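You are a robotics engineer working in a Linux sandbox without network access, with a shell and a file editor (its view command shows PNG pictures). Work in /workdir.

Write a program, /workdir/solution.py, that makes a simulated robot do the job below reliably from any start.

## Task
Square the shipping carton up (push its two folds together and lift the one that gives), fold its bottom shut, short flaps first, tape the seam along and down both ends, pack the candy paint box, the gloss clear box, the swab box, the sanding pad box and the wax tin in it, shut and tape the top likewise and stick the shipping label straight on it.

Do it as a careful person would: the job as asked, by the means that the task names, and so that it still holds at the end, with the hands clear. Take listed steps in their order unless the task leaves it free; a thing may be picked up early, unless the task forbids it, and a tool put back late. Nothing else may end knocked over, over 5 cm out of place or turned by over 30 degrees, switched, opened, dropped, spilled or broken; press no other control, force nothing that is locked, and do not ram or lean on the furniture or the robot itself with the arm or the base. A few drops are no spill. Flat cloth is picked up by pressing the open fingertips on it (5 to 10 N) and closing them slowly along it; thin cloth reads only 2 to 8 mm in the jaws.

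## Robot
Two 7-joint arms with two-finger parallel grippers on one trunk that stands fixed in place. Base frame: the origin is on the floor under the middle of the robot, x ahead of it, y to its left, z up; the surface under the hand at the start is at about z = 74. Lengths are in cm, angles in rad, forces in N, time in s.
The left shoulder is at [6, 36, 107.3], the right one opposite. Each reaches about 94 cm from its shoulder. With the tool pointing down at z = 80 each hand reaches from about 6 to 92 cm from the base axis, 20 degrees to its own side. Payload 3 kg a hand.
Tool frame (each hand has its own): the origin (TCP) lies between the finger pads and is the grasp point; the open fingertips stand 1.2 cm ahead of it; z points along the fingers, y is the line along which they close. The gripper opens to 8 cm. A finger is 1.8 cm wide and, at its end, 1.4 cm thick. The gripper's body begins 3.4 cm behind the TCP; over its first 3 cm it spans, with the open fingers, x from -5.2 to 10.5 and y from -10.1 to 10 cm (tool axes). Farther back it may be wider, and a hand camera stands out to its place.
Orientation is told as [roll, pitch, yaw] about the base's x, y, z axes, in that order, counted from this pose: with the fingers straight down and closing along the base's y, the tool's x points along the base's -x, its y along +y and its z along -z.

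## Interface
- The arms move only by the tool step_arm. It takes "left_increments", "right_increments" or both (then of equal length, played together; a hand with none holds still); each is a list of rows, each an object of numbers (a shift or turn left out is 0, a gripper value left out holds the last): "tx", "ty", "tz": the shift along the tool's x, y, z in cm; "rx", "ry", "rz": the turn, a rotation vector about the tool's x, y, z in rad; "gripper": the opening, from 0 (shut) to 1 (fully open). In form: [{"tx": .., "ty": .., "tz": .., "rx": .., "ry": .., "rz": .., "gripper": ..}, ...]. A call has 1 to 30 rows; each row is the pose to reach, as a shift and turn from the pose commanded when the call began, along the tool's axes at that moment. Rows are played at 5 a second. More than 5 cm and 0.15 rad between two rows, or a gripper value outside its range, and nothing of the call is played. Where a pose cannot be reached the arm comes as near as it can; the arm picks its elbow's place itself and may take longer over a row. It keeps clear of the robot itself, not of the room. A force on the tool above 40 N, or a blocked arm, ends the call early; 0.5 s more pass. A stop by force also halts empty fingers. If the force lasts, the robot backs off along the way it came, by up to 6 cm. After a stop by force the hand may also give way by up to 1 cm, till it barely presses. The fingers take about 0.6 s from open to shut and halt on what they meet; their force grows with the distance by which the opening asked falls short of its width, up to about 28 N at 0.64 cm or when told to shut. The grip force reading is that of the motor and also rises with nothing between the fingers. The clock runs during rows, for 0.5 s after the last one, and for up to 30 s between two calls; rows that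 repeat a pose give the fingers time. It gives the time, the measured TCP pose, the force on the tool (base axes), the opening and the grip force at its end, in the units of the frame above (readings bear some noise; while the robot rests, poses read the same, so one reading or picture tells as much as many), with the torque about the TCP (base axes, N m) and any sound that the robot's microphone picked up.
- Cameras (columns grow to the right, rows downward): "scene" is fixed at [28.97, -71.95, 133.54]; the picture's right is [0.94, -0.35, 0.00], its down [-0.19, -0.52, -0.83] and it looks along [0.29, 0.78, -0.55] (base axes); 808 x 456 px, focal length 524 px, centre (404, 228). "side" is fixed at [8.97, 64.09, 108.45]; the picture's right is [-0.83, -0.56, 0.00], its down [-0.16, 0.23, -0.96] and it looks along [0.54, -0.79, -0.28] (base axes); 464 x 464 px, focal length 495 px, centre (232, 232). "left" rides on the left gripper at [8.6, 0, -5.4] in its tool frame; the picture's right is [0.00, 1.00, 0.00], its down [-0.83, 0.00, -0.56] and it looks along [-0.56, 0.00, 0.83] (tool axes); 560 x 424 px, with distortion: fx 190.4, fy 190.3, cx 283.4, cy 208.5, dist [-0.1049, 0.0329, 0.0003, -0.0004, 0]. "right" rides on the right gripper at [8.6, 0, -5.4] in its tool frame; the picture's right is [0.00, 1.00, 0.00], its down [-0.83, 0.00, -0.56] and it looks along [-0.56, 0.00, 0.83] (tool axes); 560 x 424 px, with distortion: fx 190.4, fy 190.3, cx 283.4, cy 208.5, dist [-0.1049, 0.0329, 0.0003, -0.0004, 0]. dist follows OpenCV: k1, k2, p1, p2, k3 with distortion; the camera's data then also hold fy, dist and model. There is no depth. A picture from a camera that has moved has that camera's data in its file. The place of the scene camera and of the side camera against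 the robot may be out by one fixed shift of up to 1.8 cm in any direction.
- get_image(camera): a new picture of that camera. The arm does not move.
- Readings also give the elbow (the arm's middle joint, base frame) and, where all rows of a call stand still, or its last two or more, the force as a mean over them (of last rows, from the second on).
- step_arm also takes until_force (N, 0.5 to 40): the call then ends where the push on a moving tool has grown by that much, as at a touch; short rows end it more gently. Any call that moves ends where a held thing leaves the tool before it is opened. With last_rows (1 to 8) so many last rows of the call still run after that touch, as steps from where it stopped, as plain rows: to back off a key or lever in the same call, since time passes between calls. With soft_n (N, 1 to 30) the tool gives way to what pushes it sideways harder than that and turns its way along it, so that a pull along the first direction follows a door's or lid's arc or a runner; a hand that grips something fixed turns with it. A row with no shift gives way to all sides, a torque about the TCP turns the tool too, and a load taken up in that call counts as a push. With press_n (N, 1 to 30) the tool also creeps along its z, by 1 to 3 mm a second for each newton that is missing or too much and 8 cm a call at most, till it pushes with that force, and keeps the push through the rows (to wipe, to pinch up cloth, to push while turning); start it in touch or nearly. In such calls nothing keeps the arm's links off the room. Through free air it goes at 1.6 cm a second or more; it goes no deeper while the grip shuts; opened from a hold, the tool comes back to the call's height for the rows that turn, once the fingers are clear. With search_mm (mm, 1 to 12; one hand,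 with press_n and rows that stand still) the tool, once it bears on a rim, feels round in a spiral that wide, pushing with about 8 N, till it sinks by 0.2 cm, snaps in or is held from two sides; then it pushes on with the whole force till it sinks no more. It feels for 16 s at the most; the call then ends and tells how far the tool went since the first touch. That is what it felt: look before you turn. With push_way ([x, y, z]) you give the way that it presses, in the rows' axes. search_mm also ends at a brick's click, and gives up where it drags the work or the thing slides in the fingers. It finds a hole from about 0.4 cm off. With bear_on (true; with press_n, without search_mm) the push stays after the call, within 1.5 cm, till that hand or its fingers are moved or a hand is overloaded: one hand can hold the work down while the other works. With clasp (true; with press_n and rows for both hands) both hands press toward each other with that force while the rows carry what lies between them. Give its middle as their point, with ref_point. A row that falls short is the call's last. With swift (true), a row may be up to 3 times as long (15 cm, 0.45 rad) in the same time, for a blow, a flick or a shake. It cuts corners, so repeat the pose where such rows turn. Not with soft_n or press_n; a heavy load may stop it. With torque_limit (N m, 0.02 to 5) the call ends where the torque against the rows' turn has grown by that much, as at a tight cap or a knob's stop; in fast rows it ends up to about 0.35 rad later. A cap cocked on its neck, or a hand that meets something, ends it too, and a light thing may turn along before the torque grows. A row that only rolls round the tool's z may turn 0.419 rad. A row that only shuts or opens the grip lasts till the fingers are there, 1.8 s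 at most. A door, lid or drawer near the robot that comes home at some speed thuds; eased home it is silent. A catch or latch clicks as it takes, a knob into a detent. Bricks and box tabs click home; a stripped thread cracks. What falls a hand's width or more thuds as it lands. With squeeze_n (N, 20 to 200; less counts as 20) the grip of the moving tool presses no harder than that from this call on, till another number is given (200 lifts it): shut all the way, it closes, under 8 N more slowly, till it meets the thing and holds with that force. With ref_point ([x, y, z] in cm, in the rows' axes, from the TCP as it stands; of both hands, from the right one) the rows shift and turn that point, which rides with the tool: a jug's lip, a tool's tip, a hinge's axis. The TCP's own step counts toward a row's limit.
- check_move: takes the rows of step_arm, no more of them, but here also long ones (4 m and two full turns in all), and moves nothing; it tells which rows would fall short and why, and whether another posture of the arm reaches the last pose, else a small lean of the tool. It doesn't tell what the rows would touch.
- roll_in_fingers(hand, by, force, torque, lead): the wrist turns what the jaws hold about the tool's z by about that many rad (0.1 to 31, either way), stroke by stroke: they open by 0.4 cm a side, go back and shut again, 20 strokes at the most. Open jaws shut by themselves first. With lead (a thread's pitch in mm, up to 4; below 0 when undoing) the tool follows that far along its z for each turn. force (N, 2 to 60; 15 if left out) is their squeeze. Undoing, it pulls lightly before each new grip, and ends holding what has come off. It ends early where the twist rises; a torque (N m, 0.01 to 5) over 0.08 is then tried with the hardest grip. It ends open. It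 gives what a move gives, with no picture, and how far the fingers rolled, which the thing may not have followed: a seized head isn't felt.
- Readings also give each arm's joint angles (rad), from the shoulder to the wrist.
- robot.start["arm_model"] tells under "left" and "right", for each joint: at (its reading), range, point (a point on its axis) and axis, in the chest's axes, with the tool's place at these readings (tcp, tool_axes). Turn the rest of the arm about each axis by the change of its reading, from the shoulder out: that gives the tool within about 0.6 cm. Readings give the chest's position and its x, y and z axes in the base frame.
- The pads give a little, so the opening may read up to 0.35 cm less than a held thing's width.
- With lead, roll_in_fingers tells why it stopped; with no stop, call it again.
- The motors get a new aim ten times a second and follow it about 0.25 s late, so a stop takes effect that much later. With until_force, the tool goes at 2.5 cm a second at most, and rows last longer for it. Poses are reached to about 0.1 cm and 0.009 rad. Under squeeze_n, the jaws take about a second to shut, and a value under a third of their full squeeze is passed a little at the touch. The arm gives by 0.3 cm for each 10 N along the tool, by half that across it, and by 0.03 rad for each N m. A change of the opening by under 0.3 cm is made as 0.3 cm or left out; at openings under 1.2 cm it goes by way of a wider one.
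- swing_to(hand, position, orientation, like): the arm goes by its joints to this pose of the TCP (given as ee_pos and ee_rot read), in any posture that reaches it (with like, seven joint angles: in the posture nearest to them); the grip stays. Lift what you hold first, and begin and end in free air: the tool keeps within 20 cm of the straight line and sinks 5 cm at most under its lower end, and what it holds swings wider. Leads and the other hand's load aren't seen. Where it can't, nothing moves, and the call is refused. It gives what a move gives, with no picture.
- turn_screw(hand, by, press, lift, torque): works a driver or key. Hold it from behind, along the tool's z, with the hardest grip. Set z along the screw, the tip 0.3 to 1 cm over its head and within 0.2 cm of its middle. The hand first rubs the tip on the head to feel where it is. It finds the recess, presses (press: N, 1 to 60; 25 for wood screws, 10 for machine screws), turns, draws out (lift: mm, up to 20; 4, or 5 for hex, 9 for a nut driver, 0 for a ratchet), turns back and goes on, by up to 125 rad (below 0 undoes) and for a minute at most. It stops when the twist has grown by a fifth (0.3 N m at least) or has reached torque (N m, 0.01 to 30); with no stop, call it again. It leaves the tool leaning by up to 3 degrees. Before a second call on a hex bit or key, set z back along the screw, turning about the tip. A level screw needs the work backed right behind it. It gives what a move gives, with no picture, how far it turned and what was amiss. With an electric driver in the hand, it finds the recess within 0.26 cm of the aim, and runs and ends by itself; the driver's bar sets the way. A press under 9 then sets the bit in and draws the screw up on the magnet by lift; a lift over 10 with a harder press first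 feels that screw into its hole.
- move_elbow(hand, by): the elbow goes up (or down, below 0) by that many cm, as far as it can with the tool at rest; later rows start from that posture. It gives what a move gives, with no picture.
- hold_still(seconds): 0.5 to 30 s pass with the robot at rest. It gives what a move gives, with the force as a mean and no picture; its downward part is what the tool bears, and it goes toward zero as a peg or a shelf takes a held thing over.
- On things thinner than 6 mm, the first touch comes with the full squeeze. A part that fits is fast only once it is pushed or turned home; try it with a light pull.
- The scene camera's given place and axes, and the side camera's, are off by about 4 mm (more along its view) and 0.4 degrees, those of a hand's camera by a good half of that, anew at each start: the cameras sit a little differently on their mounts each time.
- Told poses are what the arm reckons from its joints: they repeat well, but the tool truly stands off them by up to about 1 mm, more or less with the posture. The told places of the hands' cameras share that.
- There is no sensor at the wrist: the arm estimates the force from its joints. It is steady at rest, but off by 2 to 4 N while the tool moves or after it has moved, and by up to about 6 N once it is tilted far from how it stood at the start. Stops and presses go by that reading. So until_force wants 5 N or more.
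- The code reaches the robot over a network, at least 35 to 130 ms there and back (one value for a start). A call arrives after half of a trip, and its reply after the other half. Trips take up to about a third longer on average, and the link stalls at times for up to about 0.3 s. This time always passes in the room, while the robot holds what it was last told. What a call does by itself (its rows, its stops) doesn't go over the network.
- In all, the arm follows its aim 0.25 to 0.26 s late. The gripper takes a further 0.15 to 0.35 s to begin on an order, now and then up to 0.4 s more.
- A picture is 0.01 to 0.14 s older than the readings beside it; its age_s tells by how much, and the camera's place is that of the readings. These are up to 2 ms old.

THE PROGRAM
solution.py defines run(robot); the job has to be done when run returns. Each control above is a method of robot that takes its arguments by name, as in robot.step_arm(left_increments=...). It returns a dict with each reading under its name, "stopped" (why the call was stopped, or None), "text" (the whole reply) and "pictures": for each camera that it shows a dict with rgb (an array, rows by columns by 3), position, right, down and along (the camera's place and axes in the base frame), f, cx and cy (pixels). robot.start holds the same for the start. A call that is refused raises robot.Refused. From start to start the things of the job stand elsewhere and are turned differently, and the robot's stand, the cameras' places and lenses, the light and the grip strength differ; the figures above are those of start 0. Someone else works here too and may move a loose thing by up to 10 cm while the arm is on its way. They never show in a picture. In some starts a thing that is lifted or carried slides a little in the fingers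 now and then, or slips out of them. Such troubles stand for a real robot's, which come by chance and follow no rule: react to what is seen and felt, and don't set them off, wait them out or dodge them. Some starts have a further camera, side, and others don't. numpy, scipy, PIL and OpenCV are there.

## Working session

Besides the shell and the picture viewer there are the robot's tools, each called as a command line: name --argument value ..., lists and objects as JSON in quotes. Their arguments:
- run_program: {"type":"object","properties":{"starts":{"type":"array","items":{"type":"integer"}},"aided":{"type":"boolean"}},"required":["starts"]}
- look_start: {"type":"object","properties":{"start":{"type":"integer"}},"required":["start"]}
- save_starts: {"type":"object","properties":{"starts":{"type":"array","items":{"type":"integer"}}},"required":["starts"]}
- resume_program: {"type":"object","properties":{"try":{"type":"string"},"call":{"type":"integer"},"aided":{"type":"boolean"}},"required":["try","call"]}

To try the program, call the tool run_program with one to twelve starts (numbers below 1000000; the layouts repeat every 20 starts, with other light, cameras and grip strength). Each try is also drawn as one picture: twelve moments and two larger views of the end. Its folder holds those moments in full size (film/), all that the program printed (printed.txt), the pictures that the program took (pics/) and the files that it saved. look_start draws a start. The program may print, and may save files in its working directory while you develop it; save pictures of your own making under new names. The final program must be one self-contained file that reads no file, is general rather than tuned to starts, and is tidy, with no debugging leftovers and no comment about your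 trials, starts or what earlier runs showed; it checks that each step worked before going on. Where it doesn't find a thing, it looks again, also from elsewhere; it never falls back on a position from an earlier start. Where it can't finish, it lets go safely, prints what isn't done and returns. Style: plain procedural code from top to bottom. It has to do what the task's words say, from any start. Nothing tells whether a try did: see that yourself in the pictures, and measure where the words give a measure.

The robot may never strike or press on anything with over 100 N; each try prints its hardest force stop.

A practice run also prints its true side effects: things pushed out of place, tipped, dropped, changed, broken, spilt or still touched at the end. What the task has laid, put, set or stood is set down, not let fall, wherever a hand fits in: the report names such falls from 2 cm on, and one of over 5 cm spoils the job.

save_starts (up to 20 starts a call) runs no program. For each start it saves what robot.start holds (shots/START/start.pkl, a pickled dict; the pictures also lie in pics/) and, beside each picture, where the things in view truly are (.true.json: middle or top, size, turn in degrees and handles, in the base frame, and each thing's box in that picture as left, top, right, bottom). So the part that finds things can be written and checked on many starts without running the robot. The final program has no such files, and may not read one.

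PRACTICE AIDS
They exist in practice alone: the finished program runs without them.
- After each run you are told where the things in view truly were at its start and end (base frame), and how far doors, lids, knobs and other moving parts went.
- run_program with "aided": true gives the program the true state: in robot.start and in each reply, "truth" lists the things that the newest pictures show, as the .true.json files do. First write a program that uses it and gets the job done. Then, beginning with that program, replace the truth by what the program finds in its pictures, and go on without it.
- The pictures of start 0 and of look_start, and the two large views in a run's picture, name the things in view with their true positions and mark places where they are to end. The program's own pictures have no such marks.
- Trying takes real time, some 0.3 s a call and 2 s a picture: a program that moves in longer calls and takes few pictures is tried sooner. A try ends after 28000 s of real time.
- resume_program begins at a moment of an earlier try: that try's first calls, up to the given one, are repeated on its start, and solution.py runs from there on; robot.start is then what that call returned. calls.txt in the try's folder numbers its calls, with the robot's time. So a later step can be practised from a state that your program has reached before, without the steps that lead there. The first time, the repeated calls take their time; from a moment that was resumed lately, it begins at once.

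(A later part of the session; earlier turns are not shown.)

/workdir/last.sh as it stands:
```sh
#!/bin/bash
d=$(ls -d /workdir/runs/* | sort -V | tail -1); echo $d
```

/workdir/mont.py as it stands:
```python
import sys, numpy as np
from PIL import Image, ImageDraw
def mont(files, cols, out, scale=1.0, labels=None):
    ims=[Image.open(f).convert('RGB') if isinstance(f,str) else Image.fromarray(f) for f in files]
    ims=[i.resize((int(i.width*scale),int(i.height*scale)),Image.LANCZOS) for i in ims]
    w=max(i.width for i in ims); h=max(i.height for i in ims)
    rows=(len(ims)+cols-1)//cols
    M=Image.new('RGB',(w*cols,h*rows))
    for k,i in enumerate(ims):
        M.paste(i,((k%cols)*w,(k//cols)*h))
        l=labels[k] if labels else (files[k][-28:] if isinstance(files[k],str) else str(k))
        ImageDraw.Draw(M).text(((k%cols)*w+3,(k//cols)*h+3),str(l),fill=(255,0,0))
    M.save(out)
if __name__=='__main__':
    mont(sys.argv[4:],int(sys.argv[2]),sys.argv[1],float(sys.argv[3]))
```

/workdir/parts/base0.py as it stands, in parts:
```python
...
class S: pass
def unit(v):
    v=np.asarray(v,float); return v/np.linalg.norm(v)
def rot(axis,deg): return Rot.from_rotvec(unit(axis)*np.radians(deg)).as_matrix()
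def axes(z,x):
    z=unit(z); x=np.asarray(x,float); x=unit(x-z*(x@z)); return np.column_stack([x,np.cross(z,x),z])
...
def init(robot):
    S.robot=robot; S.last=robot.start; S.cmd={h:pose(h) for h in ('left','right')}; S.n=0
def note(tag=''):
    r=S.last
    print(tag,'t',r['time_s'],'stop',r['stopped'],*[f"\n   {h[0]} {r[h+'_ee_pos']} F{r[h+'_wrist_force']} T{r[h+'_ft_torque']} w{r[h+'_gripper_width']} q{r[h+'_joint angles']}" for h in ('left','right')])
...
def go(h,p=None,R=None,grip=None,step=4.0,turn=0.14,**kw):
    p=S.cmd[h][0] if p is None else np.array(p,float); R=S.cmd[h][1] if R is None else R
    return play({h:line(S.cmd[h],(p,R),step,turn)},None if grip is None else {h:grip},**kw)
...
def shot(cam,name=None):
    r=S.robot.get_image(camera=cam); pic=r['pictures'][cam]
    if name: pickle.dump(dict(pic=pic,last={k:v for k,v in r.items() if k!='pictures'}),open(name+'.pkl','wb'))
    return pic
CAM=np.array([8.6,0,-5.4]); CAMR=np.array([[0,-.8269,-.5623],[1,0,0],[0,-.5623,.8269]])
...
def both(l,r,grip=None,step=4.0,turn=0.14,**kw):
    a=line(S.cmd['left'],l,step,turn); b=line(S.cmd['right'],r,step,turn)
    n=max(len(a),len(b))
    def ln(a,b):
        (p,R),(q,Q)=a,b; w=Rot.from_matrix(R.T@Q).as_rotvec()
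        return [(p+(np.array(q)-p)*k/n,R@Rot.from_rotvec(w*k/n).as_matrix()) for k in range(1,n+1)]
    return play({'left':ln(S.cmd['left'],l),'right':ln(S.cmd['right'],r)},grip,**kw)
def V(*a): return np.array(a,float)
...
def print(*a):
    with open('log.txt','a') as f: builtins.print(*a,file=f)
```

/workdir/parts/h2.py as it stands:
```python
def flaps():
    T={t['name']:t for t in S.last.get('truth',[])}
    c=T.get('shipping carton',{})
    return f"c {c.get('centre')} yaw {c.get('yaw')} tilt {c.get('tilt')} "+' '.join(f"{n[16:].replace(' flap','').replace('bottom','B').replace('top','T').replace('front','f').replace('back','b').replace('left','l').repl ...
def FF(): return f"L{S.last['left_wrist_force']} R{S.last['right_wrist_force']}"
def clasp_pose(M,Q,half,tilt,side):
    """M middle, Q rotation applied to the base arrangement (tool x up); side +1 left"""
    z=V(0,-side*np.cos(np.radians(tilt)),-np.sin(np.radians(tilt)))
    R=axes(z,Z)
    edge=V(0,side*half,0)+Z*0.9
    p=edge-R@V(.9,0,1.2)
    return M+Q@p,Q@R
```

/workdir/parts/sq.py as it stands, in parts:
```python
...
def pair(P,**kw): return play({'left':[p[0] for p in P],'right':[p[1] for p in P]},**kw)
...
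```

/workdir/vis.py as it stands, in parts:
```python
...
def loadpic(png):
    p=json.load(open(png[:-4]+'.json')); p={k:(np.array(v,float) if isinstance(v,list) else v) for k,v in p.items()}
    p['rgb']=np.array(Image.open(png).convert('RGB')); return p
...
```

View /workdir/tmp/m1.png

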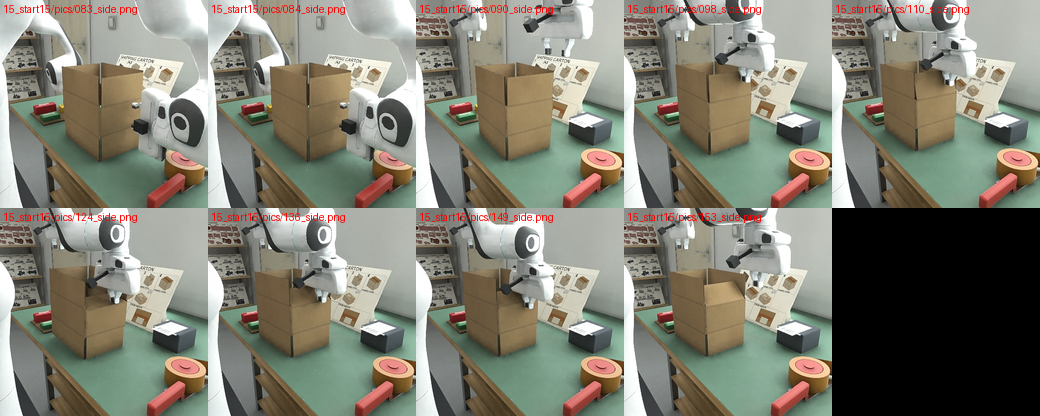

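```bash
cd /workdir; cat >> parts/h2.py <<'EOF'
def TR(): return {t['name']:t for t in S.last.get('truth',[])}
def carton():
    T=TR(); c=T['shipping carton']; i=T.get('shipping carton inside')
    f=np.array(c['centre']); n=unit(np.r_[np.array(i['top'])[:2]-f[:2],0]); a=np.radians(c['yaw']); l=V(np.cos(a),np.sin(a),0)
    if l[1]<0: l=-l
    return np.r_[i['top'][:2],f[2]], l, np.cross(l,Z)
def fold_pose(H,n,x,phi,r=4.2,tilt=20,lift=0):
    t=np.radians(phi); a=np.radians(tilt)
    d=n*np.sin(t)+Z*np.cos(t); m=-n*np.cos(t)+Z*np.sin(t); z=n*np.sin(a)-Z*np.cos(a); e=n*np.cos(a)+Z*np.sin(a)
    tip=H+r*d+m*(.18+.7*abs(e@m)+lift)
    return tip-4.7*e-1.2*z,axes(z,x)
HOME={'left':[0.094, 0.061, 0.028, 2.211, -0.002, 0.869, 0.124],'right':[0.199, -0.024, 0.126, 2.068, 0.003, 1.098, 0.323]}
def up(P,d): return (P[0]+np.array(d,float),P[1])
EOF
cat > parts/t3.py <<'EOF'
def run(robot):
    init(robot); shot('side')
    M2=V(50,-14,87.85)
    pair([[clasp_pose(M2+Z*6*k,rot(Y,90-20*k),14+3*k,0,s) for s in (1,-1)] for k in np.linspace(0,1,5)[1:]])
    pair([[clasp_pose(M2+Z*(6+12*k),rot(Y,70-70*k),17+3*k,30*k,s) for s in (1,-1)] for k in np.linspace(0,1,10)[1:]],grip={'left':1,'right':1})
    shot('side'); print(flaps())
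    C,l,b=carton(); print(C,l,b)
    HL=C+l*12.15+Z*4.7; HR=C-l*12.15+Z*4.7
    def P(phi,lift=0): return fold_pose(HL,-l,-b,phi,lift=lift),fold_pose(HR,l,-b,phi,lift=lift)
    both(*[up(p,Z*8) for p in P(0,2)]); note(); both(*P(0,2)); a0=0
    for a1 in (20,45,90,110,125,135):
        pair([P(a) for a in np.linspace(a0,a1,7)[1:]]); print('at',a1,flaps(),FF())
        if a1 in (90,135): shot('side')
        a0=a1
        if a1>=90:
            pair([P(a) for a in np.linspace(a1,a1-50,7)[1:]]); print('  released',flaps(),FF()); a0=a1-50
    both(*[up(p,Z*14) for p in P(a0)]); shot('side'); print(flaps())
    C,l,b=carton()
    HB=C+b*8.65+Z*5.05; HF=C-b*8.65+Z*5.05
    def P(phi,lift=0): return fold_pose(HB,-b,l,phi,lift=lift),fold_pose(HF,b,-l,phi,lift=lift)
    L,R=[up(p,Z*9) for p in P(0,2)]
    go('right',V(35,-30,110)); go('left',L[0]+l*15,L[1]); go('right',R[0]-l*10,R[1]); both(L,R); note()
    both(*P(0,2)); shot('side'); a0=0
    for a1 in (20,45,70,90):
        pair([P(a) for a in np.linspace(a0,a1,7)[1:]]); print('at',a1,flaps(),FF()); a0=a1
    shot('side'); note()
    pair([P(a) for a in np.linspace(90,40,7)[1:]]); print('  released',flaps(),FF())
    both(*[up(p,Z*10) for p in P(40)]); shot('side'); print(flaps())
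EOF
cat parts/base0.py parts/sq.py parts/h2.py parts/t3.py > solution.py
```

```text
(no output)
```

resume_program --try "014_start15" --call 64 --aided true

```text
start 15: the program ran to its end; ended at 136 s after 34 calls; force stops 5, the hardest at 57 N; side effects: pk carton back bottom is still touched; pk carton front bottom is still touched; picture: runs/016_start15/film.png
truly, at the start (base frame, cm): shipping carton middle [48.1, -6.5, 74.2], turned -90.0 degrees; candy paint box middle [40.6, 25.0, 76.7], turned 0.0 degrees; shipping carton inside top [43.6, -6.5, 82.8], turned -90.0 degrees; gloss clear box middle [56.6, 25.0, 76.7], turned 0.0 degrees; swab box middle [39.1, 15.0, 75.9], turned 0.0 degrees; sanding pad box middle [50.4, 15.0, 76.3], turned 0.0 degrees; wax tin middle [60.8, 15.0, 76.1], turned -90.0 degrees; shipping label middle [69.0, -28.0, 81.5], turned -90.0 degrees; shipping carton back top flap middle [57.5, -23.5, 75.2], turned to 0.0 degrees (shut 90.0, open 0.0); shipping carton right top flap middle [57.1, -27.0, 74.5], turned to -0.0 degrees (shut 90.0, open 0.0); shipping carton back wall middle [48.1, -23.5, 75.2], turned to 178.0 degrees (shut 90.0, open 0.0); shipping carton right wall middle [48.1, -27.0, 74.5], turned to 2.0 degrees (shut 90.0, open 0.0); label feeder middle [71.6, -28.0, 77.7], turned -90.0 degrees; shipping carton back bottom flap middle [38.7, -23.5, 75.2], turned to 0.0 degrees (shut 90.0, open 0.0); red tape gun middle [50.6, -46.0, 76.9], turned 5.0 degrees; shipping carton right bottom flap middle [39.1, -27.0, 74.5], turned to -0.0 degrees (shut 90.0, open 0.0)
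truly, at the end (base frame, cm): shipping carton middle [39.5, -14.0, 94.4], turned -88.0 degrees; candy paint box middle [40.6, 25.0, 76.7], turned 0.0 degrees; gloss clear box middle [56.6, 25.0, 76.7], turned 0.0 degrees; swab box middle [39.1, 15.0, 75.9], turned 0.0 degrees; sanding pad box middle [50.6, 20.2, 76.3], turned -8.0 degrees; wax tin middle [60.8, 15.0, 76.1], turned -90.0 degrees; shipping label middle [69.0, -28.0, 81.5], turned -90.0 degrees; shipping carton front bottom flap middle [39.7, -14.2, 103.8], turned to 6.3 degrees (shut 90.0, open 0.0); shipping carton back bottom flap middle [56.1, -13.6, 104.4], turned to 6.3 degrees (shut 90.0, open 0.0); shipping carton back wall middle [56.9, -13.4, 95.1], turned to 90.1 degrees (shut 90.0, open 0.0); shipping carton left bottom flap middle [47.7, -5.7, 101.2], turned to 68.3 degrees (shut 90.0, open 0.0); shipping carton right bottom flap middle [48.3, -22.0, 100.9], turned to 68.0 degrees (shut 90.0, open 0.0); shipping carton front top flap middle [39.9, -13.8, 85.1], turned to 1.3 degrees (shut 90.0, open 0.0); shipping carton back top flap middle [57.2, -13.2, 85.7], turned to -0.8 degrees (shut 90.0, open 0.0); shipping carton left wall middle [47.8, -1.5, 95.0], turned to 89.9 degrees (shut 90.0, open 0.0); shipping carton right wall middle [48.6, -25.9, 94.5], turned to 89.9 degrees (shut 90.0, open 0.0)
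truly, parts that move: shipping carton back top flap turns from 90 (shut) to 0 (open) degrees: 0 at the start, -5.8 to 1.4 on the way, -0.8 at the end; shipping carton right top flap turns from 90 (shut) to 0 (open) degrees: -0 at the start, -0 to -0 on the way, -0 at the end; shipping carton back wall turns from 90 (shut) to 0 (open) degrees: 178 at the start, 89.4 to 178 on the way, 90.1 at the end; shipping carton right wall turns from 90 (shut) to 0 (open) degrees: 2 at the start, 2 to 90.6 on the way, 89.9 at the end; shipping carton back bottom flap turns from 90 (shut) to 0 (open) degrees: 0 at the start, 0 to 6.4 on the way, 6.3 at the end; shipping carton right bottom flap turns from 90 (shut) to 0 (open) degrees: -0 at the start, -0 to 130.4 on the way, 68 at the end; shipping carton left wall turns from 90 (shut) to 0 (open) degrees: 90.6 at the start, 89.4 to 90.6 on the way, 89.9 at the end; shipping carton left bottom flap turns from 90 (shut) to 0 (open) degrees: 0.1 at the start, 0.1 to 132.1 on the way, 68.3 at the end
```

```bash
cd /workdir; cat > show.sh <<'EOF'
#!/bin/bash
# show.sh CAM COLS SCALE LASTN
cd /workdir; d=$(./last.sh); cut -c1-${W:-230} $d/log.txt
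python3 mont.py tmp/m1.png ${2:-4} ${3:-0.7} $(ls $d/pics/*${1:-side}.png | grep -v /000_ | tail -n ${4:-99})
EOF
./show.sh side 4 0.55 8
```

```text
c [38.3, -14.1, 87.6] yaw -90.0 tilt 90 lB=0.1 rB=-0.0 lwall=90.6 rwall=90.6 bB=0.0 fB=0.0 bwall=89.4 lT=0.0
[ 46.9 -14.2  87.6] [-6.123234e-17  1.000000e+00 -0.000000e+00] [ 1.000000e+00  6.123234e-17 -0.000000e+00]
 t 97.9 stop None 
   l [46.95, 5.51, 103.99] F[-2.1, -0.5, -0.4] T[0.16, -0.01, 0.25] w7.99 q[0.311, -0.155, 0.26, 2.381, 0.476, 0.777, 0.251] 
   r [46.98, -34.02, 104.05] F[1.2, -2.0, 0.7] T[0.34, 0.11, 0.19] w7.99 q[0.108, -0.37, -0.182, 2.553, 0.342, 1.0, -0.253]
at 20 c [38.3, -14.3, 87.8] yaw -90.0 tilt 90 rB=18.2 lB=17.2 rwall=90.2 lwall=90.2 rT=-0.0 lT=0.0 fB=0.0 bB=0.0 L[-1.9, 7.6, -0.6] R[0.2, -9.4, -0.6]
at 45 c [38.3, -14.3, 87.6] yaw -90.0 tilt 90 rB=43.8 lB=42.2 lwall=89.9 rwall=89.9 lT=0.0 rT=-0.0 bB=0.0 fB=0.0 L[-2.4, 7.6, 1.9] R[1.6, -8.5, 0.9]
at 90 c [38.3, -14.4, 87.6] yaw -90.0 tilt 90 rB=85.9 rwall=89.9 lwall=89.9 lB=84.8 rT=-0.0 lT=0.0 bB=0.0 fB=0.0 L[-3.0, 2.9, 8.2] R[-0.4, -5.1, 5.6]
  released c [38.2, -14.4, 87.6] yaw -90.0 tilt 90 rB=42.6 lB=41.9 rwall=89.6 lwall=89.6 lT=0.0 rT=-0.0 bB=0.0 fB=0.0 L[-1.2, -1.0, -0.3] R[1.3, -1.5, -0.6]
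at 110 c [38.2, -14.3, 87.6] yaw -90.0 tilt 90 rwall=89.5 lwall=89.5 rB=106.2 lB=105.7 rT=-0.0 lT=0.0 bwall=90.5 bB=0.0 L[-1.9, 1.8, 8.6] R[1.8, -2.6, 6.2]
  released c [38.2, -14.3, 87.6] yaw -90.0 tilt 90 rB=61.0 lB=60.5 lwall=89.5 rwall=89.5 lT=0.0 rT=-0.0 bB=0.0 fB=0.0 L[-2.0, -1.7, -0.9] R[0.4, -1.9, -0.1]
at 125 c [38.2, -14.3, 87.6] yaw -90.0 tilt 90 rwall=89.6 lwall=89.6 rB=121.3 lB=121.3 rT=-0.0 lT=0.0 bwall=90.4 bB=0.0 L[-0.8, -0.7, 6.9] R[1.3, -0.1, 5.9]
  released c [38.2, -14.3, 87.6] yaw -90.0 tilt 90 rB=75.8 lB=75.1 lwall=89.6 rwall=89.6 lT=0.0 rT=-0.0 bB=0.0 fB=0.0 L[-0.9, -0.3, -1.4] R[1.1, -2.0, 1.0]
at 135 c [38.3, -14.3, 87.6] yaw -90.0 tilt 90 rwall=89.5 lwall=89.5 rB=130.3 lB=132.1 rT=-0.0 lT=0.0 bwall=90.5 bB=0.0 L[-2.8, -2.4, 8.2] R[2.8, 0.6, 6.0]
  released c [38.2, -14.3, 87.6] yaw -90.0 tilt 90 rB=85.5 rwall=89.4 lwall=89.4 lB=85.1 rT=-0.0 lT=0.0 bB=0.0 bwall=90.6 L[-1.6, -0.2, 0.1] R[1.2, -0.7, -1.2]
c [38.2, -14.3, 87.6] yaw -90.0 tilt 90 rB=67.5 lB=68.3 bB=0.0 fB=0.0 lwall=89.4 rwall=89.4 bwall=90.6 lT=0.0
!! ['left hand out of reach, approached as far as the arm can: row 3 (row 3: the arm is stretched; short by 2.9 cm and 0.0 rad)']
STOP None
 t 127.4 stop None 
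   l [63.05, -7.68, 105.28] F[-0.2, 0.1, 1.2] T[0.15, -0.05, 0.06] w7.99 q[0.524, 1.049, 0.241, 0.457, 0.007, 1.925, -0.892] 
   r [30.59, -16.85, 105.36] F[1.8, -2.6, 2.1] T[0.23, 0.27, 0.11] w7.99 q[1.197, -1.004, -0.421, 2.929, -0.735, 1.066, -0.314]
!! ['left hand out of reach, approached as far as the arm can: row 1 (row 1: the arm is stretched; short by 2.5 cm and 0.0 rad)']
STOP None
at 20 c [38.3, -14.2, 87.6] yaw -92.0 tilt 90 fB=6.3 bB=6.3 bwall=90.1 lB=68.3 rB=67.6 fT=0.4 bT=0.8 lwall=89.9 L[25.0, -1.5, 1.0] R[-25.3, -2.7, 3.5]
STOP stopped in row 4 (left hand): the force on the tool passed its limit at 44 N (the readings are from after the stop); the commanded pose is now the measured one
at 45 c [38.5, -14.2, 87.6] yaw -90.0 tilt 90 fB=6.2 bB=6.2 bwall=90.1 lB=68.3 rB=67.7 fT=-0.2 bT=1.2 lwall=89.9 L[13.0, 2.2, 0.8] R[-12.0, -2.8, 1.9]
STOP stopped in row 2 (right hand): the force on the tool passed its limit at 45 N (the readings are from after the stop); the commanded pose is now the measured one
at 70 c [38.5, -14.3, 87.6] yaw -90.0 tilt 89 bB=6.2 fB=6.2 bwall=90.1 lB=68.2 rB=67.8 fT=1.0 bT=0.7 lwall=89.9 L[9.9, 3.8, 0.4] R[-9.7, -3.3, 4.0]
STOP stopped in row 2 (right hand): the force on the tool passed its limit at 57 N (the readings are from after the stop); the commanded pose is now the measured one
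at 90 c [38.8, -14.2, 87.6] yaw -89.0 tilt 90 fB=6.2 bB=6.2 bwall=90.1 lB=68.2 rB=67.9 fT=0.9 bT=1.4 lwall=89.9 L[11.3, -0.1, -0.5] R[-12.3, -1.6, 1.1]
 t 133.9 stop stopped in row 2 (right hand): the force on the tool passed its limit at 57 N (the readings are from after the stop); the commanded pose is now the measured one 
   l [60.79, -12.71, 96.87] F[11.3, -0.1, -0.5] T[0.2, 0.04, -0.07] w7.13 q[0.534, 0.949, 0.271, 0.871, 0.003, 1.573, -0.827] 
   r [34.09, -14.29, 96.23] F[-12.3, -1.6, 1.1] T[0.19, 0.02, 0.06] w7.21 q[1.161, -0.583, -0.545, 2.939, -1.014, 0.63, -0.106]
STOP stopped in row 2 (right hand): the force on the tool passed its limit at 49 N (the readings are from after the stop); the commanded pose is now the measured one
  released c [37.7, -14.2, 87.6] yaw -89.0 tilt 90 fB=6.4 bB=6.4 bwall=90.1 lB=68.3 rB=67.9 fT=3.6 bT=-5.8 lwall=89.9 L[24.4, 2.1, 6.6] R[-25.9, -3.3, -1.2]
STOP stopped in row 3 (right hand): the force on the tool passed its limit at 53 N (the readings are from after the stop); the commanded pose is now the measured one
c [39.5, -14.1, 94.4] yaw -88.0 tilt 88 fB=6.3 bB=6.3 bwall=90.1 lB=68.3 rB=68.0 bT=-0.8 fT=1.3 lwall=89.9
```

View /workdir/tmp/m1.png

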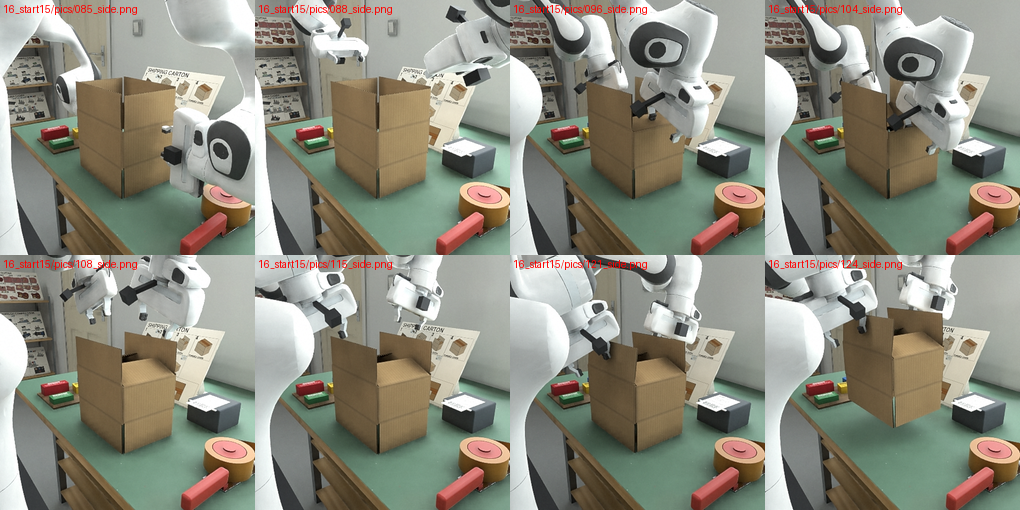

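```bash
cd /workdir; sed -n '65,90p' runs/016_start15/calls.txt | tr '\n' ';'; cat > parts/t3.py <<'EOF'
def ang():
    T=TR(); return ' '.join(str(T.get('shipping carton '+n+' flap',{}).get('now')) for n in ('left bottom','right bottom'))+f" t{S.last['time_s']} "+FF()
def run(robot):
    init(robot); shot('side')
    C,l,b=carton(); print(C,l,b,ang())
    HL=C+l*12.15+Z*4.7; HR=C-l*12.15+Z*4.7
    def P(phi,lift=0): return fold_pose(HL,-l,-b,phi,lift=lift),fold_pose(HR,l,-b,phi,lift=lift)
    both(*P(0,2)); a0=0
    for a1,wait in ((60,0),(60,10),(90,0),(90,5),(90,20),(135,0),(135,3),(135,10),(135,30),(150,3)):
        pair([P(a) for a in np.linspace(a0,a1,10)[1:]]); print('at',a1,ang())
        if wait: S.last=robot.hold_still(seconds=wait); print('  held',wait,ang())
        a0=0 if a1<91 else 45
        pair([P(a) for a in np.linspace(a1,a0,10)[1:]]); print('  released',ang())
    S.last=robot.hold_still(seconds=20); print('later',ang())
EOF
cat parts/base0.py parts/sq.py parts/h2.py parts/t3.py > solution.py
```

```text
65 90.5 s get_image;66 91.9 s step_arm;67 94.5 s step_arm;68 94.6 s get_image;69 97.9 s step_arm;70 98.9 s step_arm;71 100.7 s step_arm;72 102.4 s step_arm;73 104.2 s step_arm;74 104.3 s get_image;75 106.1 s step_arm;76 107.8 s step_arm;77 109.6 s step_arm;78 111.4 s step_arm;79 113.2 s step_arm;80 114.9 s step_arm;81 115.0 s get_image;82 116.8 s step_arm;83 118.2 s step_arm;84 118.2 s get_image;85 119.6 s step_arm;86 122.6 s step_arm;87 125.9 s step_arm;88 127.4 s step_arm;89 128.5 s step_arm;90 128.6 s get_image;
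```

resume_program --try "016_start15" --call 70 --aided true

```text
start 15: the program ran to its end; ended at 253 s after 30 calls; force stops 0; side effects: none; picture: runs/017_start15/film.png
truly, at the start (base frame, cm): shipping carton middle [48.1, -6.5, 74.2], turned -90.0 degrees; candy paint box middle [40.6, 25.0, 76.7], turned 0.0 degrees; shipping carton inside top [43.6, -6.5, 82.8], turned -90.0 degrees; gloss clear box middle [56.6, 25.0, 76.7], turned 0.0 degrees; swab box middle [39.1, 15.0, 75.9], turned 0.0 degrees; sanding pad box middle [50.4, 15.0, 76.3], turned 0.0 degrees; wax tin middle [60.8, 15.0, 76.1], turned -90.0 degrees; shipping label middle [69.0, -28.0, 81.5], turned -90.0 degrees; shipping carton back top flap middle [57.5, -23.5, 75.2], turned to 0.0 degrees (shut 90.0, open 0.0); shipping carton right top flap middle [57.1, -27.0, 74.5], turned to -0.0 degrees (shut 90.0, open 0.0); shipping carton back wall middle [48.1, -23.5, 75.2], turned to 178.0 degrees (shut 90.0, open 0.0); shipping carton right wall middle [48.1, -27.0, 74.5], turned to 2.0 degrees (shut 90.0, open 0.0); label feeder middle [71.6, -28.0, 77.7], turned -90.0 degrees; shipping carton back bottom flap middle [38.7, -23.5, 75.2], turned to 0.0 degrees (shut 90.0, open 0.0); red tape gun middle [50.6, -46.0, 76.9], turned 5.0 degrees; shipping carton right bottom flap middle [39.1, -27.0, 74.5], turned to -0.0 degrees (shut 90.0, open 0.0)
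truly, at the end (base frame, cm): shipping carton middle [38.0, -14.1, 87.6], turned -90.0 degrees; candy paint box middle [40.6, 25.0, 76.7], turned 0.0 degrees; shipping carton inside top [46.7, -14.1, 92.1], turned -90.0 degrees; gloss clear box middle [56.6, 25.0, 76.7], turned 0.0 degrees; swab box middle [39.1, 15.0, 75.9], turned 0.0 degrees; sanding pad box middle [50.6, 20.2, 76.3], turned -8.0 degrees; wax tin middle [60.8, 15.0, 76.1], turned -90.0 degrees; shipping label middle [69.0, -28.0, 81.5], turned -90.0 degrees; shipping carton right bottom flap middle [46.8, -22.1, 92.5], turned to 87.0 degrees (shut 90.0, open 0.0); shipping carton left bottom flap middle [46.6, -6.4, 92.5], turned to 87.6 degrees (shut 90.0, open 0.0); shipping carton right wall middle [46.8, -26.4, 87.6], turned to 89.0 degrees (shut 90.0, open 0.0); shipping carton left wall middle [46.6, -2.0, 87.6], turned to 89.0 degrees (shut 90.0, open 0.0); shipping carton right top flap middle [46.8, -26.4, 78.7], turned to -0.0 degrees (shut 90.0, open 0.0); shipping carton back bottom flap middle [55.4, -14.3, 97.0], turned to 0.0 degrees (shut 90.0, open 0.0); shipping carton left top flap middle [46.6, -2.0, 78.7], turned to -0.0 degrees (shut 90.0, open 0.0); shipping carton front bottom flap middle [38.0, -14.1, 97.0], turned to 0.0 degrees (shut 90.0, open 0.0)
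truly, parts that move: shipping carton back top flap turns from 90 (shut) to 0 (open) degrees: 0 at the start, 0 to 0 on the way, 0 at the end; shipping carton right top flap turns from 90 (shut) to 0 (open) degrees: -0 at the start, -0 to -0 on the way, -0 at the end; shipping carton back wall turns from 90 (shut) to 0 (open) degrees: 178 at the start, 89.4 to 178 on the way, 90.9 at the end; shipping carton right wall turns from 90 (shut) to 0 (open) degrees: 2 at the start, 2 to 90.6 on the way, 89 at the end; shipping carton back bottom flap turns from 90 (shut) to 0 (open) degrees: 0 at the start, 0 to 0 on the way, 0 at the end; shipping carton right bottom flap turns from 90 (shut) to 0 (open) degrees: -0 at the start, -0 to 146.1 on the way, 87 at the end; shipping carton left wall turns from 90 (shut) to 0 (open) degrees: 90.6 at the start, 89 to 90.6 on the way, 89 at the end; shipping carton left bottom flap turns from 90 (shut) to 0 (open) degrees: 0.1 at the start, 0.1 to 146.8 on the way, 87.6 at the end
```

```bash
cd /workdir; cat $(./last.sh)/log.txt
```

```text
[ 46.9 -14.2  87.6] [-6.123234e-17  1.000000e+00 -0.000000e+00] [ 1.000000e+00  6.123234e-17 -0.000000e+00] 0.1 -0.0 t98.9 L[-2.1, -0.5, 0.6] R[0.9, -1.2, 0.3]
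at 60 58.7 57.4 t102.1 L[-2.7, 6.4, 4.7] R[1.1, -6.5, 2.1]
  released 27.3 26.5 t104.5 L[-1.1, -2.0, 1.2] R[1.3, -0.4, -0.3]
at 60 58.8 57.9 t106.9 L[-1.4, 6.0, 3.3] R[1.0, -8.0, 1.9]
  held 10 59.2 58.3 t117.5 L[-0.7, 5.3, 3.0] R[1.0, -6.9, 1.9]
  released 33.4 32.9 t119.8 L[-2.4, -1.2, -0.5] R[0.5, -0.6, -0.5]
at 90 84.4 86.6 t122.2 L[-2.5, 2.6, 6.6] R[1.3, -5.6, 5.7]
  released 41.4 42.4 t124.6 L[-1.8, -1.6, 0.9] R[0.6, -0.1, -0.6]
at 90 85.7 87.1 t127.0 L[-1.5, 3.2, 6.7] R[0.7, -4.2, 7.1]
  held 5 86.0 87.7 t132.6 L[-0.9, 3.0, 6.0] R[1.3, -4.0, 6.5]
  released 49.5 50.5 t134.9 L[-2.2, -2.0, 0.4] R[0.8, -1.2, -0.7]
at 90 87.0 88.4 t137.3 L[-1.2, 3.3, 5.8] R[1.2, -5.1, 4.5]
  held 20 87.0 88.4 t157.9 L[-1.1, 3.2, 5.8] R[1.4, -4.9, 4.4]
  released 51.3 52.2 t160.3 L[-1.8, -2.3, 1.3] R[0.3, -0.4, -2.0]
at 135 129.8 131.6 t162.7 L[-1.3, -2.5, 6.1] R[0.0, -0.2, 5.0]
  released 67.1 68.0 t165.2 L[-2.0, -1.3, -0.6] R[0.5, -0.9, -0.8]
at 135 130.5 131.8 t167.6 L[-2.4, -1.8, 6.8] R[0.7, -0.9, 5.0]
  held 3 131.3 131.8 t171.1 L[-1.7, -2.0, 5.9] R[0.9, -0.8, 5.1]
  released 76.7 77.1 t173.5 L[-1.1, -2.3, -0.9] R[-0.1, -0.3, -2.0]
at 135 132.3 131.4 t175.9 L[-1.9, -1.6, 5.6] R[0.3, 0.3, 5.4]
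  held 10 132.3 131.5 t186.5 L[-1.6, -1.7, 5.5] R[0.3, 0.4, 5.1]
  released 80.2 79.6 t188.8 L[-2.3, -0.9, 0.0] R[1.6, -2.9, -0.3]
at 135 132.1 131.0 t191.2 L[-0.4, -4.6, 4.4] R[0.9, 0.2, 4.5]
  held 30 132.1 131.1 t221.8 L[-1.2, -3.8, 4.8] R[1.3, 0.4, 4.2]
  released 80.2 79.6 t224.2 L[-1.3, -1.2, -0.2] R[0.5, 0.4, -1.5]
at 150 146.8 145.9 t226.5 L[-1.0, -2.6, 7.3] R[1.9, 0.8, 5.1]
  held 3 146.8 146.1 t230.1 L[-0.9, -2.7, 6.8] R[2.1, 0.9, 4.5]
  released 87.6 87.0 t232.7 L[-1.8, -0.8, 0.6] R[0.3, -2.2, 0.3]
later 87.6 87.0 t253.2 L[-1.8, -1.3, 0.2] R[0.3, -2.3, 0.1]
```

```bash
cd /workdir; grep -n "224\.\|165\.\|173\." runs/017_start15/calls.txt; cat >> parts/h2.py <<'EOF'
def short_fold(C,l,b,zh,top,wait):
    HL=np.r_[C[:2],zh]+l*12.15; HR=np.r_[C[:2],zh]-l*12.15
    def P(phi,lift=0): return fold_pose(HL,-l,-b,phi,lift=lift),fold_pose(HR,l,-b,phi,lift=lift)
    return P
def long_fold(C,l,b,zh):
    HB=np.r_[C[:2],zh]+b*8.65; HF=np.r_[C[:2],zh]-b*8.65
    def P(phi,lift=0,r=4.2): return fold_pose(HF,b,l,phi,r,lift=lift),fold_pose(HB,-b,-l,phi,r,lift=lift)
    return P
EOF
cat > parts/t3.py <<'EOF'
def ang():
    T=TR(); return ' '.join(str(T.get('shipping carton '+n+' bottom flap',{}).get('now')) for n in ('left','right','front','back'))+f" t{S.last['time_s']} "+FF()
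def run(robot):
    init(robot); shot('side')
    for top in (138,146,155):
        C,l,b=carton(); print(C,l,b,ang())
        both(up(S.cmd['left'],(0,0,106-S.cmd['left'][0][2])),up(S.cmd['right'],(0,0,106-S.cmd['right'][0][2])))
        P=long_fold(C,l,b,92.7)
        L,R=[up(p,Z*9) for p in P(0,2)]
        both(up(L,l*15),up(R,-l*15)); both(L,R); note()
        both(*P(0,2)); a0=0; ok=True
        for a1 in (8,14,20,26,32,40,60,90):
            pair([P(a) for a in np.linspace(a0,a1,4)[1:]]); print('at',a1,ang()); a0=a1
            if abs(S.last['left_wrist_force'][0])>24: ok=False; break
        shot('side')
        if ok: break
        pair([P(a) for a in np.linspace(a0,-20,6)[1:]]); both(L,R); print(ang()); both(up(L,l*15),up(R,-l*15))
        C,l,b=carton(); Q=short_fold(C,l,b,92.3,0,0)
        both(*[up(p,Z*12) for p in Q(60)]); both(*Q(60))
        pair([Q(a) for a in np.linspace(60,top,10)[1:]]); S.last=robot.hold_still(seconds=8); print('held',ang())
        pair([Q(a) for a in np.linspace(top,60,10)[1:]]); print('released',ang())
    S.last=robot.hold_still(seconds=8); note()
    pair([P(a) for a in np.linspace(90,35,7)[1:]]); print('  released',flaps(),FF())
    both(*[up(p,Z*10) for p in P(35)]); shot('side'); print(flaps())
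EOF
cat parts/base0.py parts/sq.py parts/h2.py parts/t3.py > solution.py
```

```text
87:87 165.2 s step_arm
90:90 173.5 s step_arm
96:96 224.2 s step_arm
```

resume_program --try "017_start15" --call 90 --aided true

```text
start 15: the program ran to its end; ended at 274 s after 53 calls; force stops 0; side effects: none; picture: runs/018_start15/film.png
truly, at the start (base frame, cm): shipping carton middle [48.1, -6.5, 74.2], turned -90.0 degrees; candy paint box middle [40.6, 25.0, 76.7], turned 0.0 degrees; shipping carton inside top [43.6, -6.5, 82.8], turned -90.0 degrees; gloss clear box middle [56.6, 25.0, 76.7], turned 0.0 degrees; swab box middle [39.1, 15.0, 75.9], turned 0.0 degrees; sanding pad box middle [50.4, 15.0, 76.3], turned 0.0 degrees; wax tin middle [60.8, 15.0, 76.1], turned -90.0 degrees; shipping label middle [69.0, -28.0, 81.5], turned -90.0 degrees; shipping carton back top flap middle [57.5, -23.5, 75.2], turned to 0.0 degrees (shut 90.0, open 0.0); shipping carton right top flap middle [57.1, -27.0, 74.5], turned to -0.0 degrees (shut 90.0, open 0.0); shipping carton back wall middle [48.1, -23.5, 75.2], turned to 178.0 degrees (shut 90.0, open 0.0); shipping carton right wall middle [48.1, -27.0, 74.5], turned to 2.0 degrees (shut 90.0, open 0.0); label feeder middle [71.6, -28.0, 77.7], turned -90.0 degrees; shipping carton back bottom flap middle [38.7, -23.5, 75.2], turned to 0.0 degrees (shut 90.0, open 0.0); red tape gun middle [50.6, -46.0, 76.9], turned 5.0 degrees; shipping carton right bottom flap middle [39.1, -27.0, 74.5], turned to -0.0 degrees (shut 90.0, open 0.0)
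truly, at the end (base frame, cm): shipping carton middle [38.1, -14.3, 87.6], turned -91.0 degrees; candy paint box middle [40.6, 25.0, 76.7], turned 0.0 degrees; shipping carton inside top [46.8, -14.4, 92.1], turned -91.0 degrees; gloss clear box middle [56.6, 25.0, 76.7], turned 0.0 degrees; swab box middle [39.1, 15.0, 75.9], turned 0.0 degrees; sanding pad box middle [50.6, 20.2, 76.3], turned -8.0 degrees; wax tin middle [60.8, 15.0, 76.1], turned -90.0 degrees; shipping label middle [69.0, -28.0, 81.5], turned -90.0 degrees; shipping carton back bottom flap middle [52.3, -14.5, 95.6], turned to 47.7 degrees (shut 90.0, open 0.0); shipping carton front bottom flap middle [41.3, -14.3, 95.6], turned to 47.6 degrees (shut 90.0, open 0.0); shipping carton back wall middle [55.5, -14.5, 87.6], turned to 90.3 degrees (shut 90.0, open 0.0); shipping carton left bottom flap middle [46.9, -6.5, 92.5], turned to 87.3 degrees (shut 90.0, open 0.0); shipping carton right bottom flap middle [46.8, -22.3, 92.5], turned to 87.3 degrees (shut 90.0, open 0.0); shipping carton left wall middle [46.9, -2.2, 87.6], turned to 89.7 degrees (shut 90.0, open 0.0); shipping carton right wall middle [46.7, -26.6, 87.6], turned to 89.7 degrees (shut 90.0, open 0.0); shipping carton front top flap middle [38.2, -14.3, 78.3], turned to 0.9 degrees (shut 90.0, open 0.0)
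truly, parts that move: shipping carton back top flap turns from 90 (shut) to 0 (open) degrees: 0 at the start, 0 to 1 on the way, 1 at the end; shipping carton right top flap turns from 90 (shut) to 0 (open) degrees: -0 at the start, -0 to -0 on the way, -0 at the end; shipping carton back wall turns from 90 (shut) to 0 (open) degrees: 178 at the start, 90.1 to 178 on the way, 90.3 at the end; shipping carton right wall turns from 90 (shut) to 0 (open) degrees: 2 at the start, 2 to 90.6 on the way, 89.7 at the end; shipping carton back bottom flap turns from 90 (shut) to 0 (open) degrees: 0 at the start, 0 to 82.3 on the way, 47.7 at the end; shipping carton right bottom flap turns from 90 (shut) to 0 (open) degrees: -0 at the start, -0 to 141.7 on the way, 87.3 at the end; shipping carton left bottom flap turns from 90 (shut) to 0 (open) degrees: 0.1 at the start, 0.1 to 141.9 on the way, 87.3 at the end; shipping carton left wall turns from 90 (shut) to 0 (open) degrees: 90.6 at the start, 88.7 to 90.6 on the way, 89.7 at the end
```

```bash
cd /workdir; ./show.sh side 4 0.55 4
```

```text
[ 46.8 -14.1  87.6] [-6.123234e-17  1.000000e+00 -0.000000e+00] [ 1.000000e+00  6.123234e-17 -0.000000e+00] 76.7 77.1 0.0 0.0 t173.5 L[-1.1, -2.3, -0.9] R[-0.1, -0.3, -2.0]
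!! ['left hand out of reach, approached as far as the arm can: row 4 (row 4: the arm would meet the other arm; short by 0.4 cm and 0.0 rad)']
STOP None
 t 179.5 stop None 
   l [30.5, -13.77, 105.52] F[-0.1, -1.2, 0.1] T[0.06, 0.07, 0.01] w7.99 q[0.552, -0.021, 0.639, 2.175, -0.401, 0.895, -0.145] 
   r [63.13, -14.02, 105.51] F[2.2, -2.9, -0.4] T[0.27, -0.01, -0.04] w7.99 q[0.374, 0.426, -0.054, 1.48, 0.131, 1.569, -1.272]
at 8 76.6 77.1 6.1 6.2 t181.8 L[-6.9, -0.6, -1.3] R[5.9, -2.1, 0.6]
at 14 76.8 77.1 10.1 10.3 t183.0 L[-9.7, -0.8, -0.5] R[8.7, -1.8, -1.1]
at 20 76.8 77.1 10.8 10.8 t184.2 L[-17.3, 0.5, 2.1] R[16.1, -1.7, -0.8]
at 26 77.0 77.2 11.1 11.0 t185.3 L[-24.4, 0.0, 3.5] R[25.8, -1.2, -0.9]
!! ['left hand out of reach, approached as far as the arm can: row 3 (row 3: the arm would meet the other arm; short by 0.4 cm and 0.0 rad)']
STOP None
76.6 77.1 1.3 1.4 t188.2 L[-1.8, 0.4, -0.4] R[0.7, -2.2, -0.2]
held 133.7 134.9 1.3 None t205.0 L[-3.7, -2.4, 6.1] R[2.5, 0.0, 6.1]
released 81.0 81.8 1.3 1.4 t207.4 L[-1.4, -1.2, -0.5] R[2.7, -1.6, 1.1]
[ 46.8 -14.2  87.6] [-6.123234e-17  1.000000e+00 -0.000000e+00] [ 1.000000e+00  6.123234e-17 -0.000000e+00] 81.0 81.8 1.3 1.4 t207.4 L[-1.4, -1.2, -0.5] R[2.7, -1.6, 1.1]
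!! ['left hand out of reach, approached as far as the arm can: row 4 (row 4: the arm would meet the other arm; short by 0.7 cm and 0.0 rad)']
STOP None
 t 213.1 stop None 
   l [30.44, -13.51, 105.42] F[-1.1, 0.3, -0.3] T[0.04, -0.03, -0.08] w7.99 q[0.517, -0.026, 0.672, 2.183, -0.408, 0.895, -0.133] 
   r [63.12, -14.1, 105.41] F[0.9, -2.0, 0.6] T[0.11, -0.14, -0.1] w7.99 q[0.394, 0.431, -0.08, 1.477, 0.136, 1.573, -1.279]
at 8 80.9 81.7 5.6 5.8 t215.6 L[-5.5, 0.1, -0.1] R[6.7, -1.9, -2.1]
at 14 80.9 81.7 10.1 9.7 t216.8 L[-8.9, 0.0, -0.6] R[9.5, -2.5, -0.2]
at 20 81.1 81.7 14.4 14.7 t217.9 L[-11.2, -1.2, -1.0] R[10.8, -2.0, -0.2]
at 26 81.2 81.7 16.5 16.9 t219.1 L[-17.3, 1.0, 0.6] R[17.8, -0.2, 0.4]
at 32 81.6 81.8 17.9 17.8 t220.3 L[-24.5, 1.5, 2.5] R[24.1, -0.1, -0.8]
!! ['left hand out of reach, approached as far as the arm can: row 3 (row 3: the arm would meet the other arm; short by 0.8 cm and 0.0 rad)']
STOP None
80.9 81.7 4.9 5.1 t223.3 L[-0.6, -1.3, -1.3] R[1.0, -2.6, 0.3]
held 141.9 141.7 4.9 None t241.6 L[-1.7, -1.9, 5.3] R[0.8, 1.8, 3.6]
released 86.2 86.1 4.9 5.1 t244.8 L[-2.0, -1.0, -1.4] R[0.9, -1.0, -1.1]
[ 46.8 -14.2  87.6] [-6.123234e-17  1.000000e+00 -0.000000e+00] [ 1.000000e+00  6.123234e-17 -0.000000e+00] 86.2 86.1 4.9 5.1 t244.8 L[-2.0, -1.0, -1.4] R[0.9, -1.0, -1.1]
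!! ['left hand out of reach, approached as far as the arm can: row 4 (row 4: the arm would meet the other arm; short by 0.8 cm and 0.0 rad)']
STOP None
 t 251.2 stop None 
   l [30.47, -13.42, 105.39] F[-1.2, -1.4, 1.0] T[0.21, -0.02, 0.13] w7.99 q[0.485, -0.037, 0.698, 2.196, -0.393, 0.876, -0.143] 
   r [63.07, -14.19, 105.41] F[0.3, -1.3, 0.3] T[0.1, 0.0, 0.04] w7.99 q[0.407, 0.426, -0.099, 1.485, 0.148, 1.569, -1.288]
at 8 86.2 86.0 7.2 7.2 t253.6 L[-4.6, -0.8, -1.0] R[5.8, -2.3, -1.2]
at 14 86.2 86.0 11.5 11.6 t254.8 L[-8.3, -0.8, -0.6] R[8.1, -1.6, -0.2]
at 20 86.2 86.0 15.8 16.0 t256.0 L[-9.5, 0.2, -0.1] R[8.8, -1.9, -1.1]
at 26 86.2 86.1 20.8 21.2 t257.2 L[-11.6, -0.4, -0.7] R[12.1, -2.2, 1.3]
at 32 86.2 86.1 26.5 26.6 t258.3 L[-11.8, 0.9, 0.1] R[12.4, -0.9, 1.2]
at 40 86.3 86.4 34.4 35.0 t259.5 L[-13.1, -1.1, 0.7] R[13.6, -0.9, 0.8]
at 60 87.7 87.7 55.0 55.0 t260.7 L[-11.5, -1.2, 3.2] R[12.1, -2.8, 4.0]
at 90 89.2 89.3 80.8 81.5 t261.9 L[-7.8, -0.6, 9.0] R[7.0, -2.8, 7.3]
 t 270.6 stop None 
   l [37.35, -14.31, 93.03] F[-7.0, -1.2, 7.9] T[0.0, -0.35, 0.01] w7.97 q[0.497, 0.316, 0.576, 2.138, -0.792, 0.696, 0.072] 
   r [56.31, -14.27, 93.08] F[7.0, -2.6, 6.6] T[0.22, 0.33, 0.14] w7.97 q[0.422, 0.353, -0.059, 1.925, 0.159, 1.201, -1.292]
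  released c [38.1, -14.3, 87.6] yaw -91.0 tilt 90 bB=47.7 fB=47.6 bwall=90.3 lB=87.3 rB=87.3 fT=0.9 bT=1.0 lwall=89.7 L[0.2, -0.5, -0.8] R[0.2, -0.6, -0.4]
c [38.1, -14.3, 87.6] yaw -91.0 tilt 90 bB=47.7 fB=47.6 bwall=90.3 lB=87.3 rB=87.3 lwall=89.7 rwall=89.7 fT=0.9
```

View /workdir/tmp/m1.png

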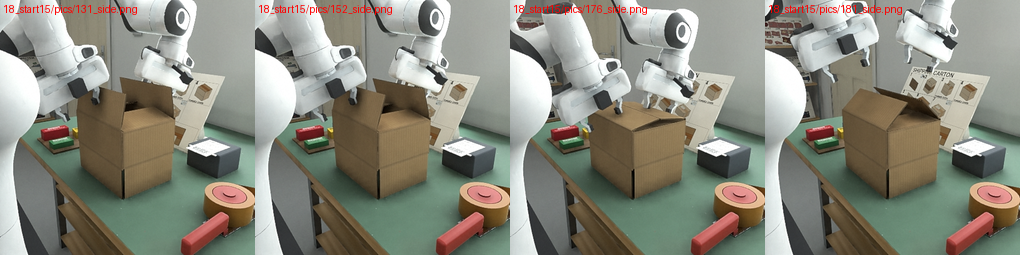

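```bash
cd /workdir; tail -1 runs/018_start15/calls.txt; ls runs/002_start15/pics | head -50; python3 mont.py tmp/m1.png 4 0.5 $(ls runs/002_start15/pics/*right.png | head -8)
```

```text
143 274.3 s get_image
000_left.json
000_left.png
000_right.json
000_right.png
000_scene.json
000_scene.png
000_side.json
000_side.png
002_right.json
002_right.png
004_right.json
004_right.png
006_right.json
006_right.png
010_right.json
010_right.png
012_right.json
012_right.png
017_right.json
017_right.png
019_right.json
019_right.png
023_right.json
023_right.png
026_left.json
026_left.png
```

View /workdir/tmp/m1.png

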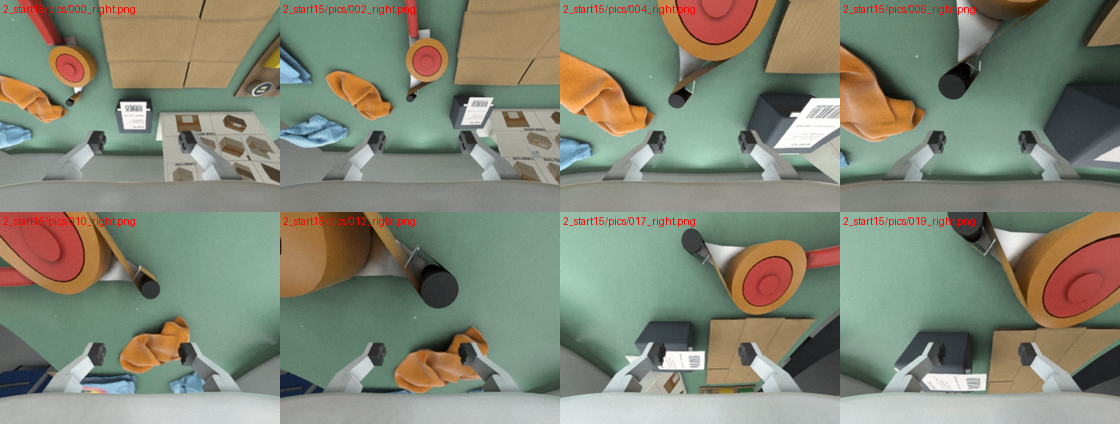

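```bash
cd /workdir; ./py - <<'EOF'
from vis import *
ims=[]
for n,(x,y) in (('006',(230,130)),('010',(250,110)),('012',(270,110)),('017',(300,100)),):
    im=loadpic(f'runs/002_start15/pics/{n}_right.png')['rgb']
    ims.append(cv2.resize(im[max(0,y-100):max(0,y-100)+200,x-100:x+100],None,fx=1.5,fy=1.5,interpolation=cv2.INTER_CUBIC))
mont(ims,4,'tmp/m1.png')
EOF
```

```text
(no output)
```

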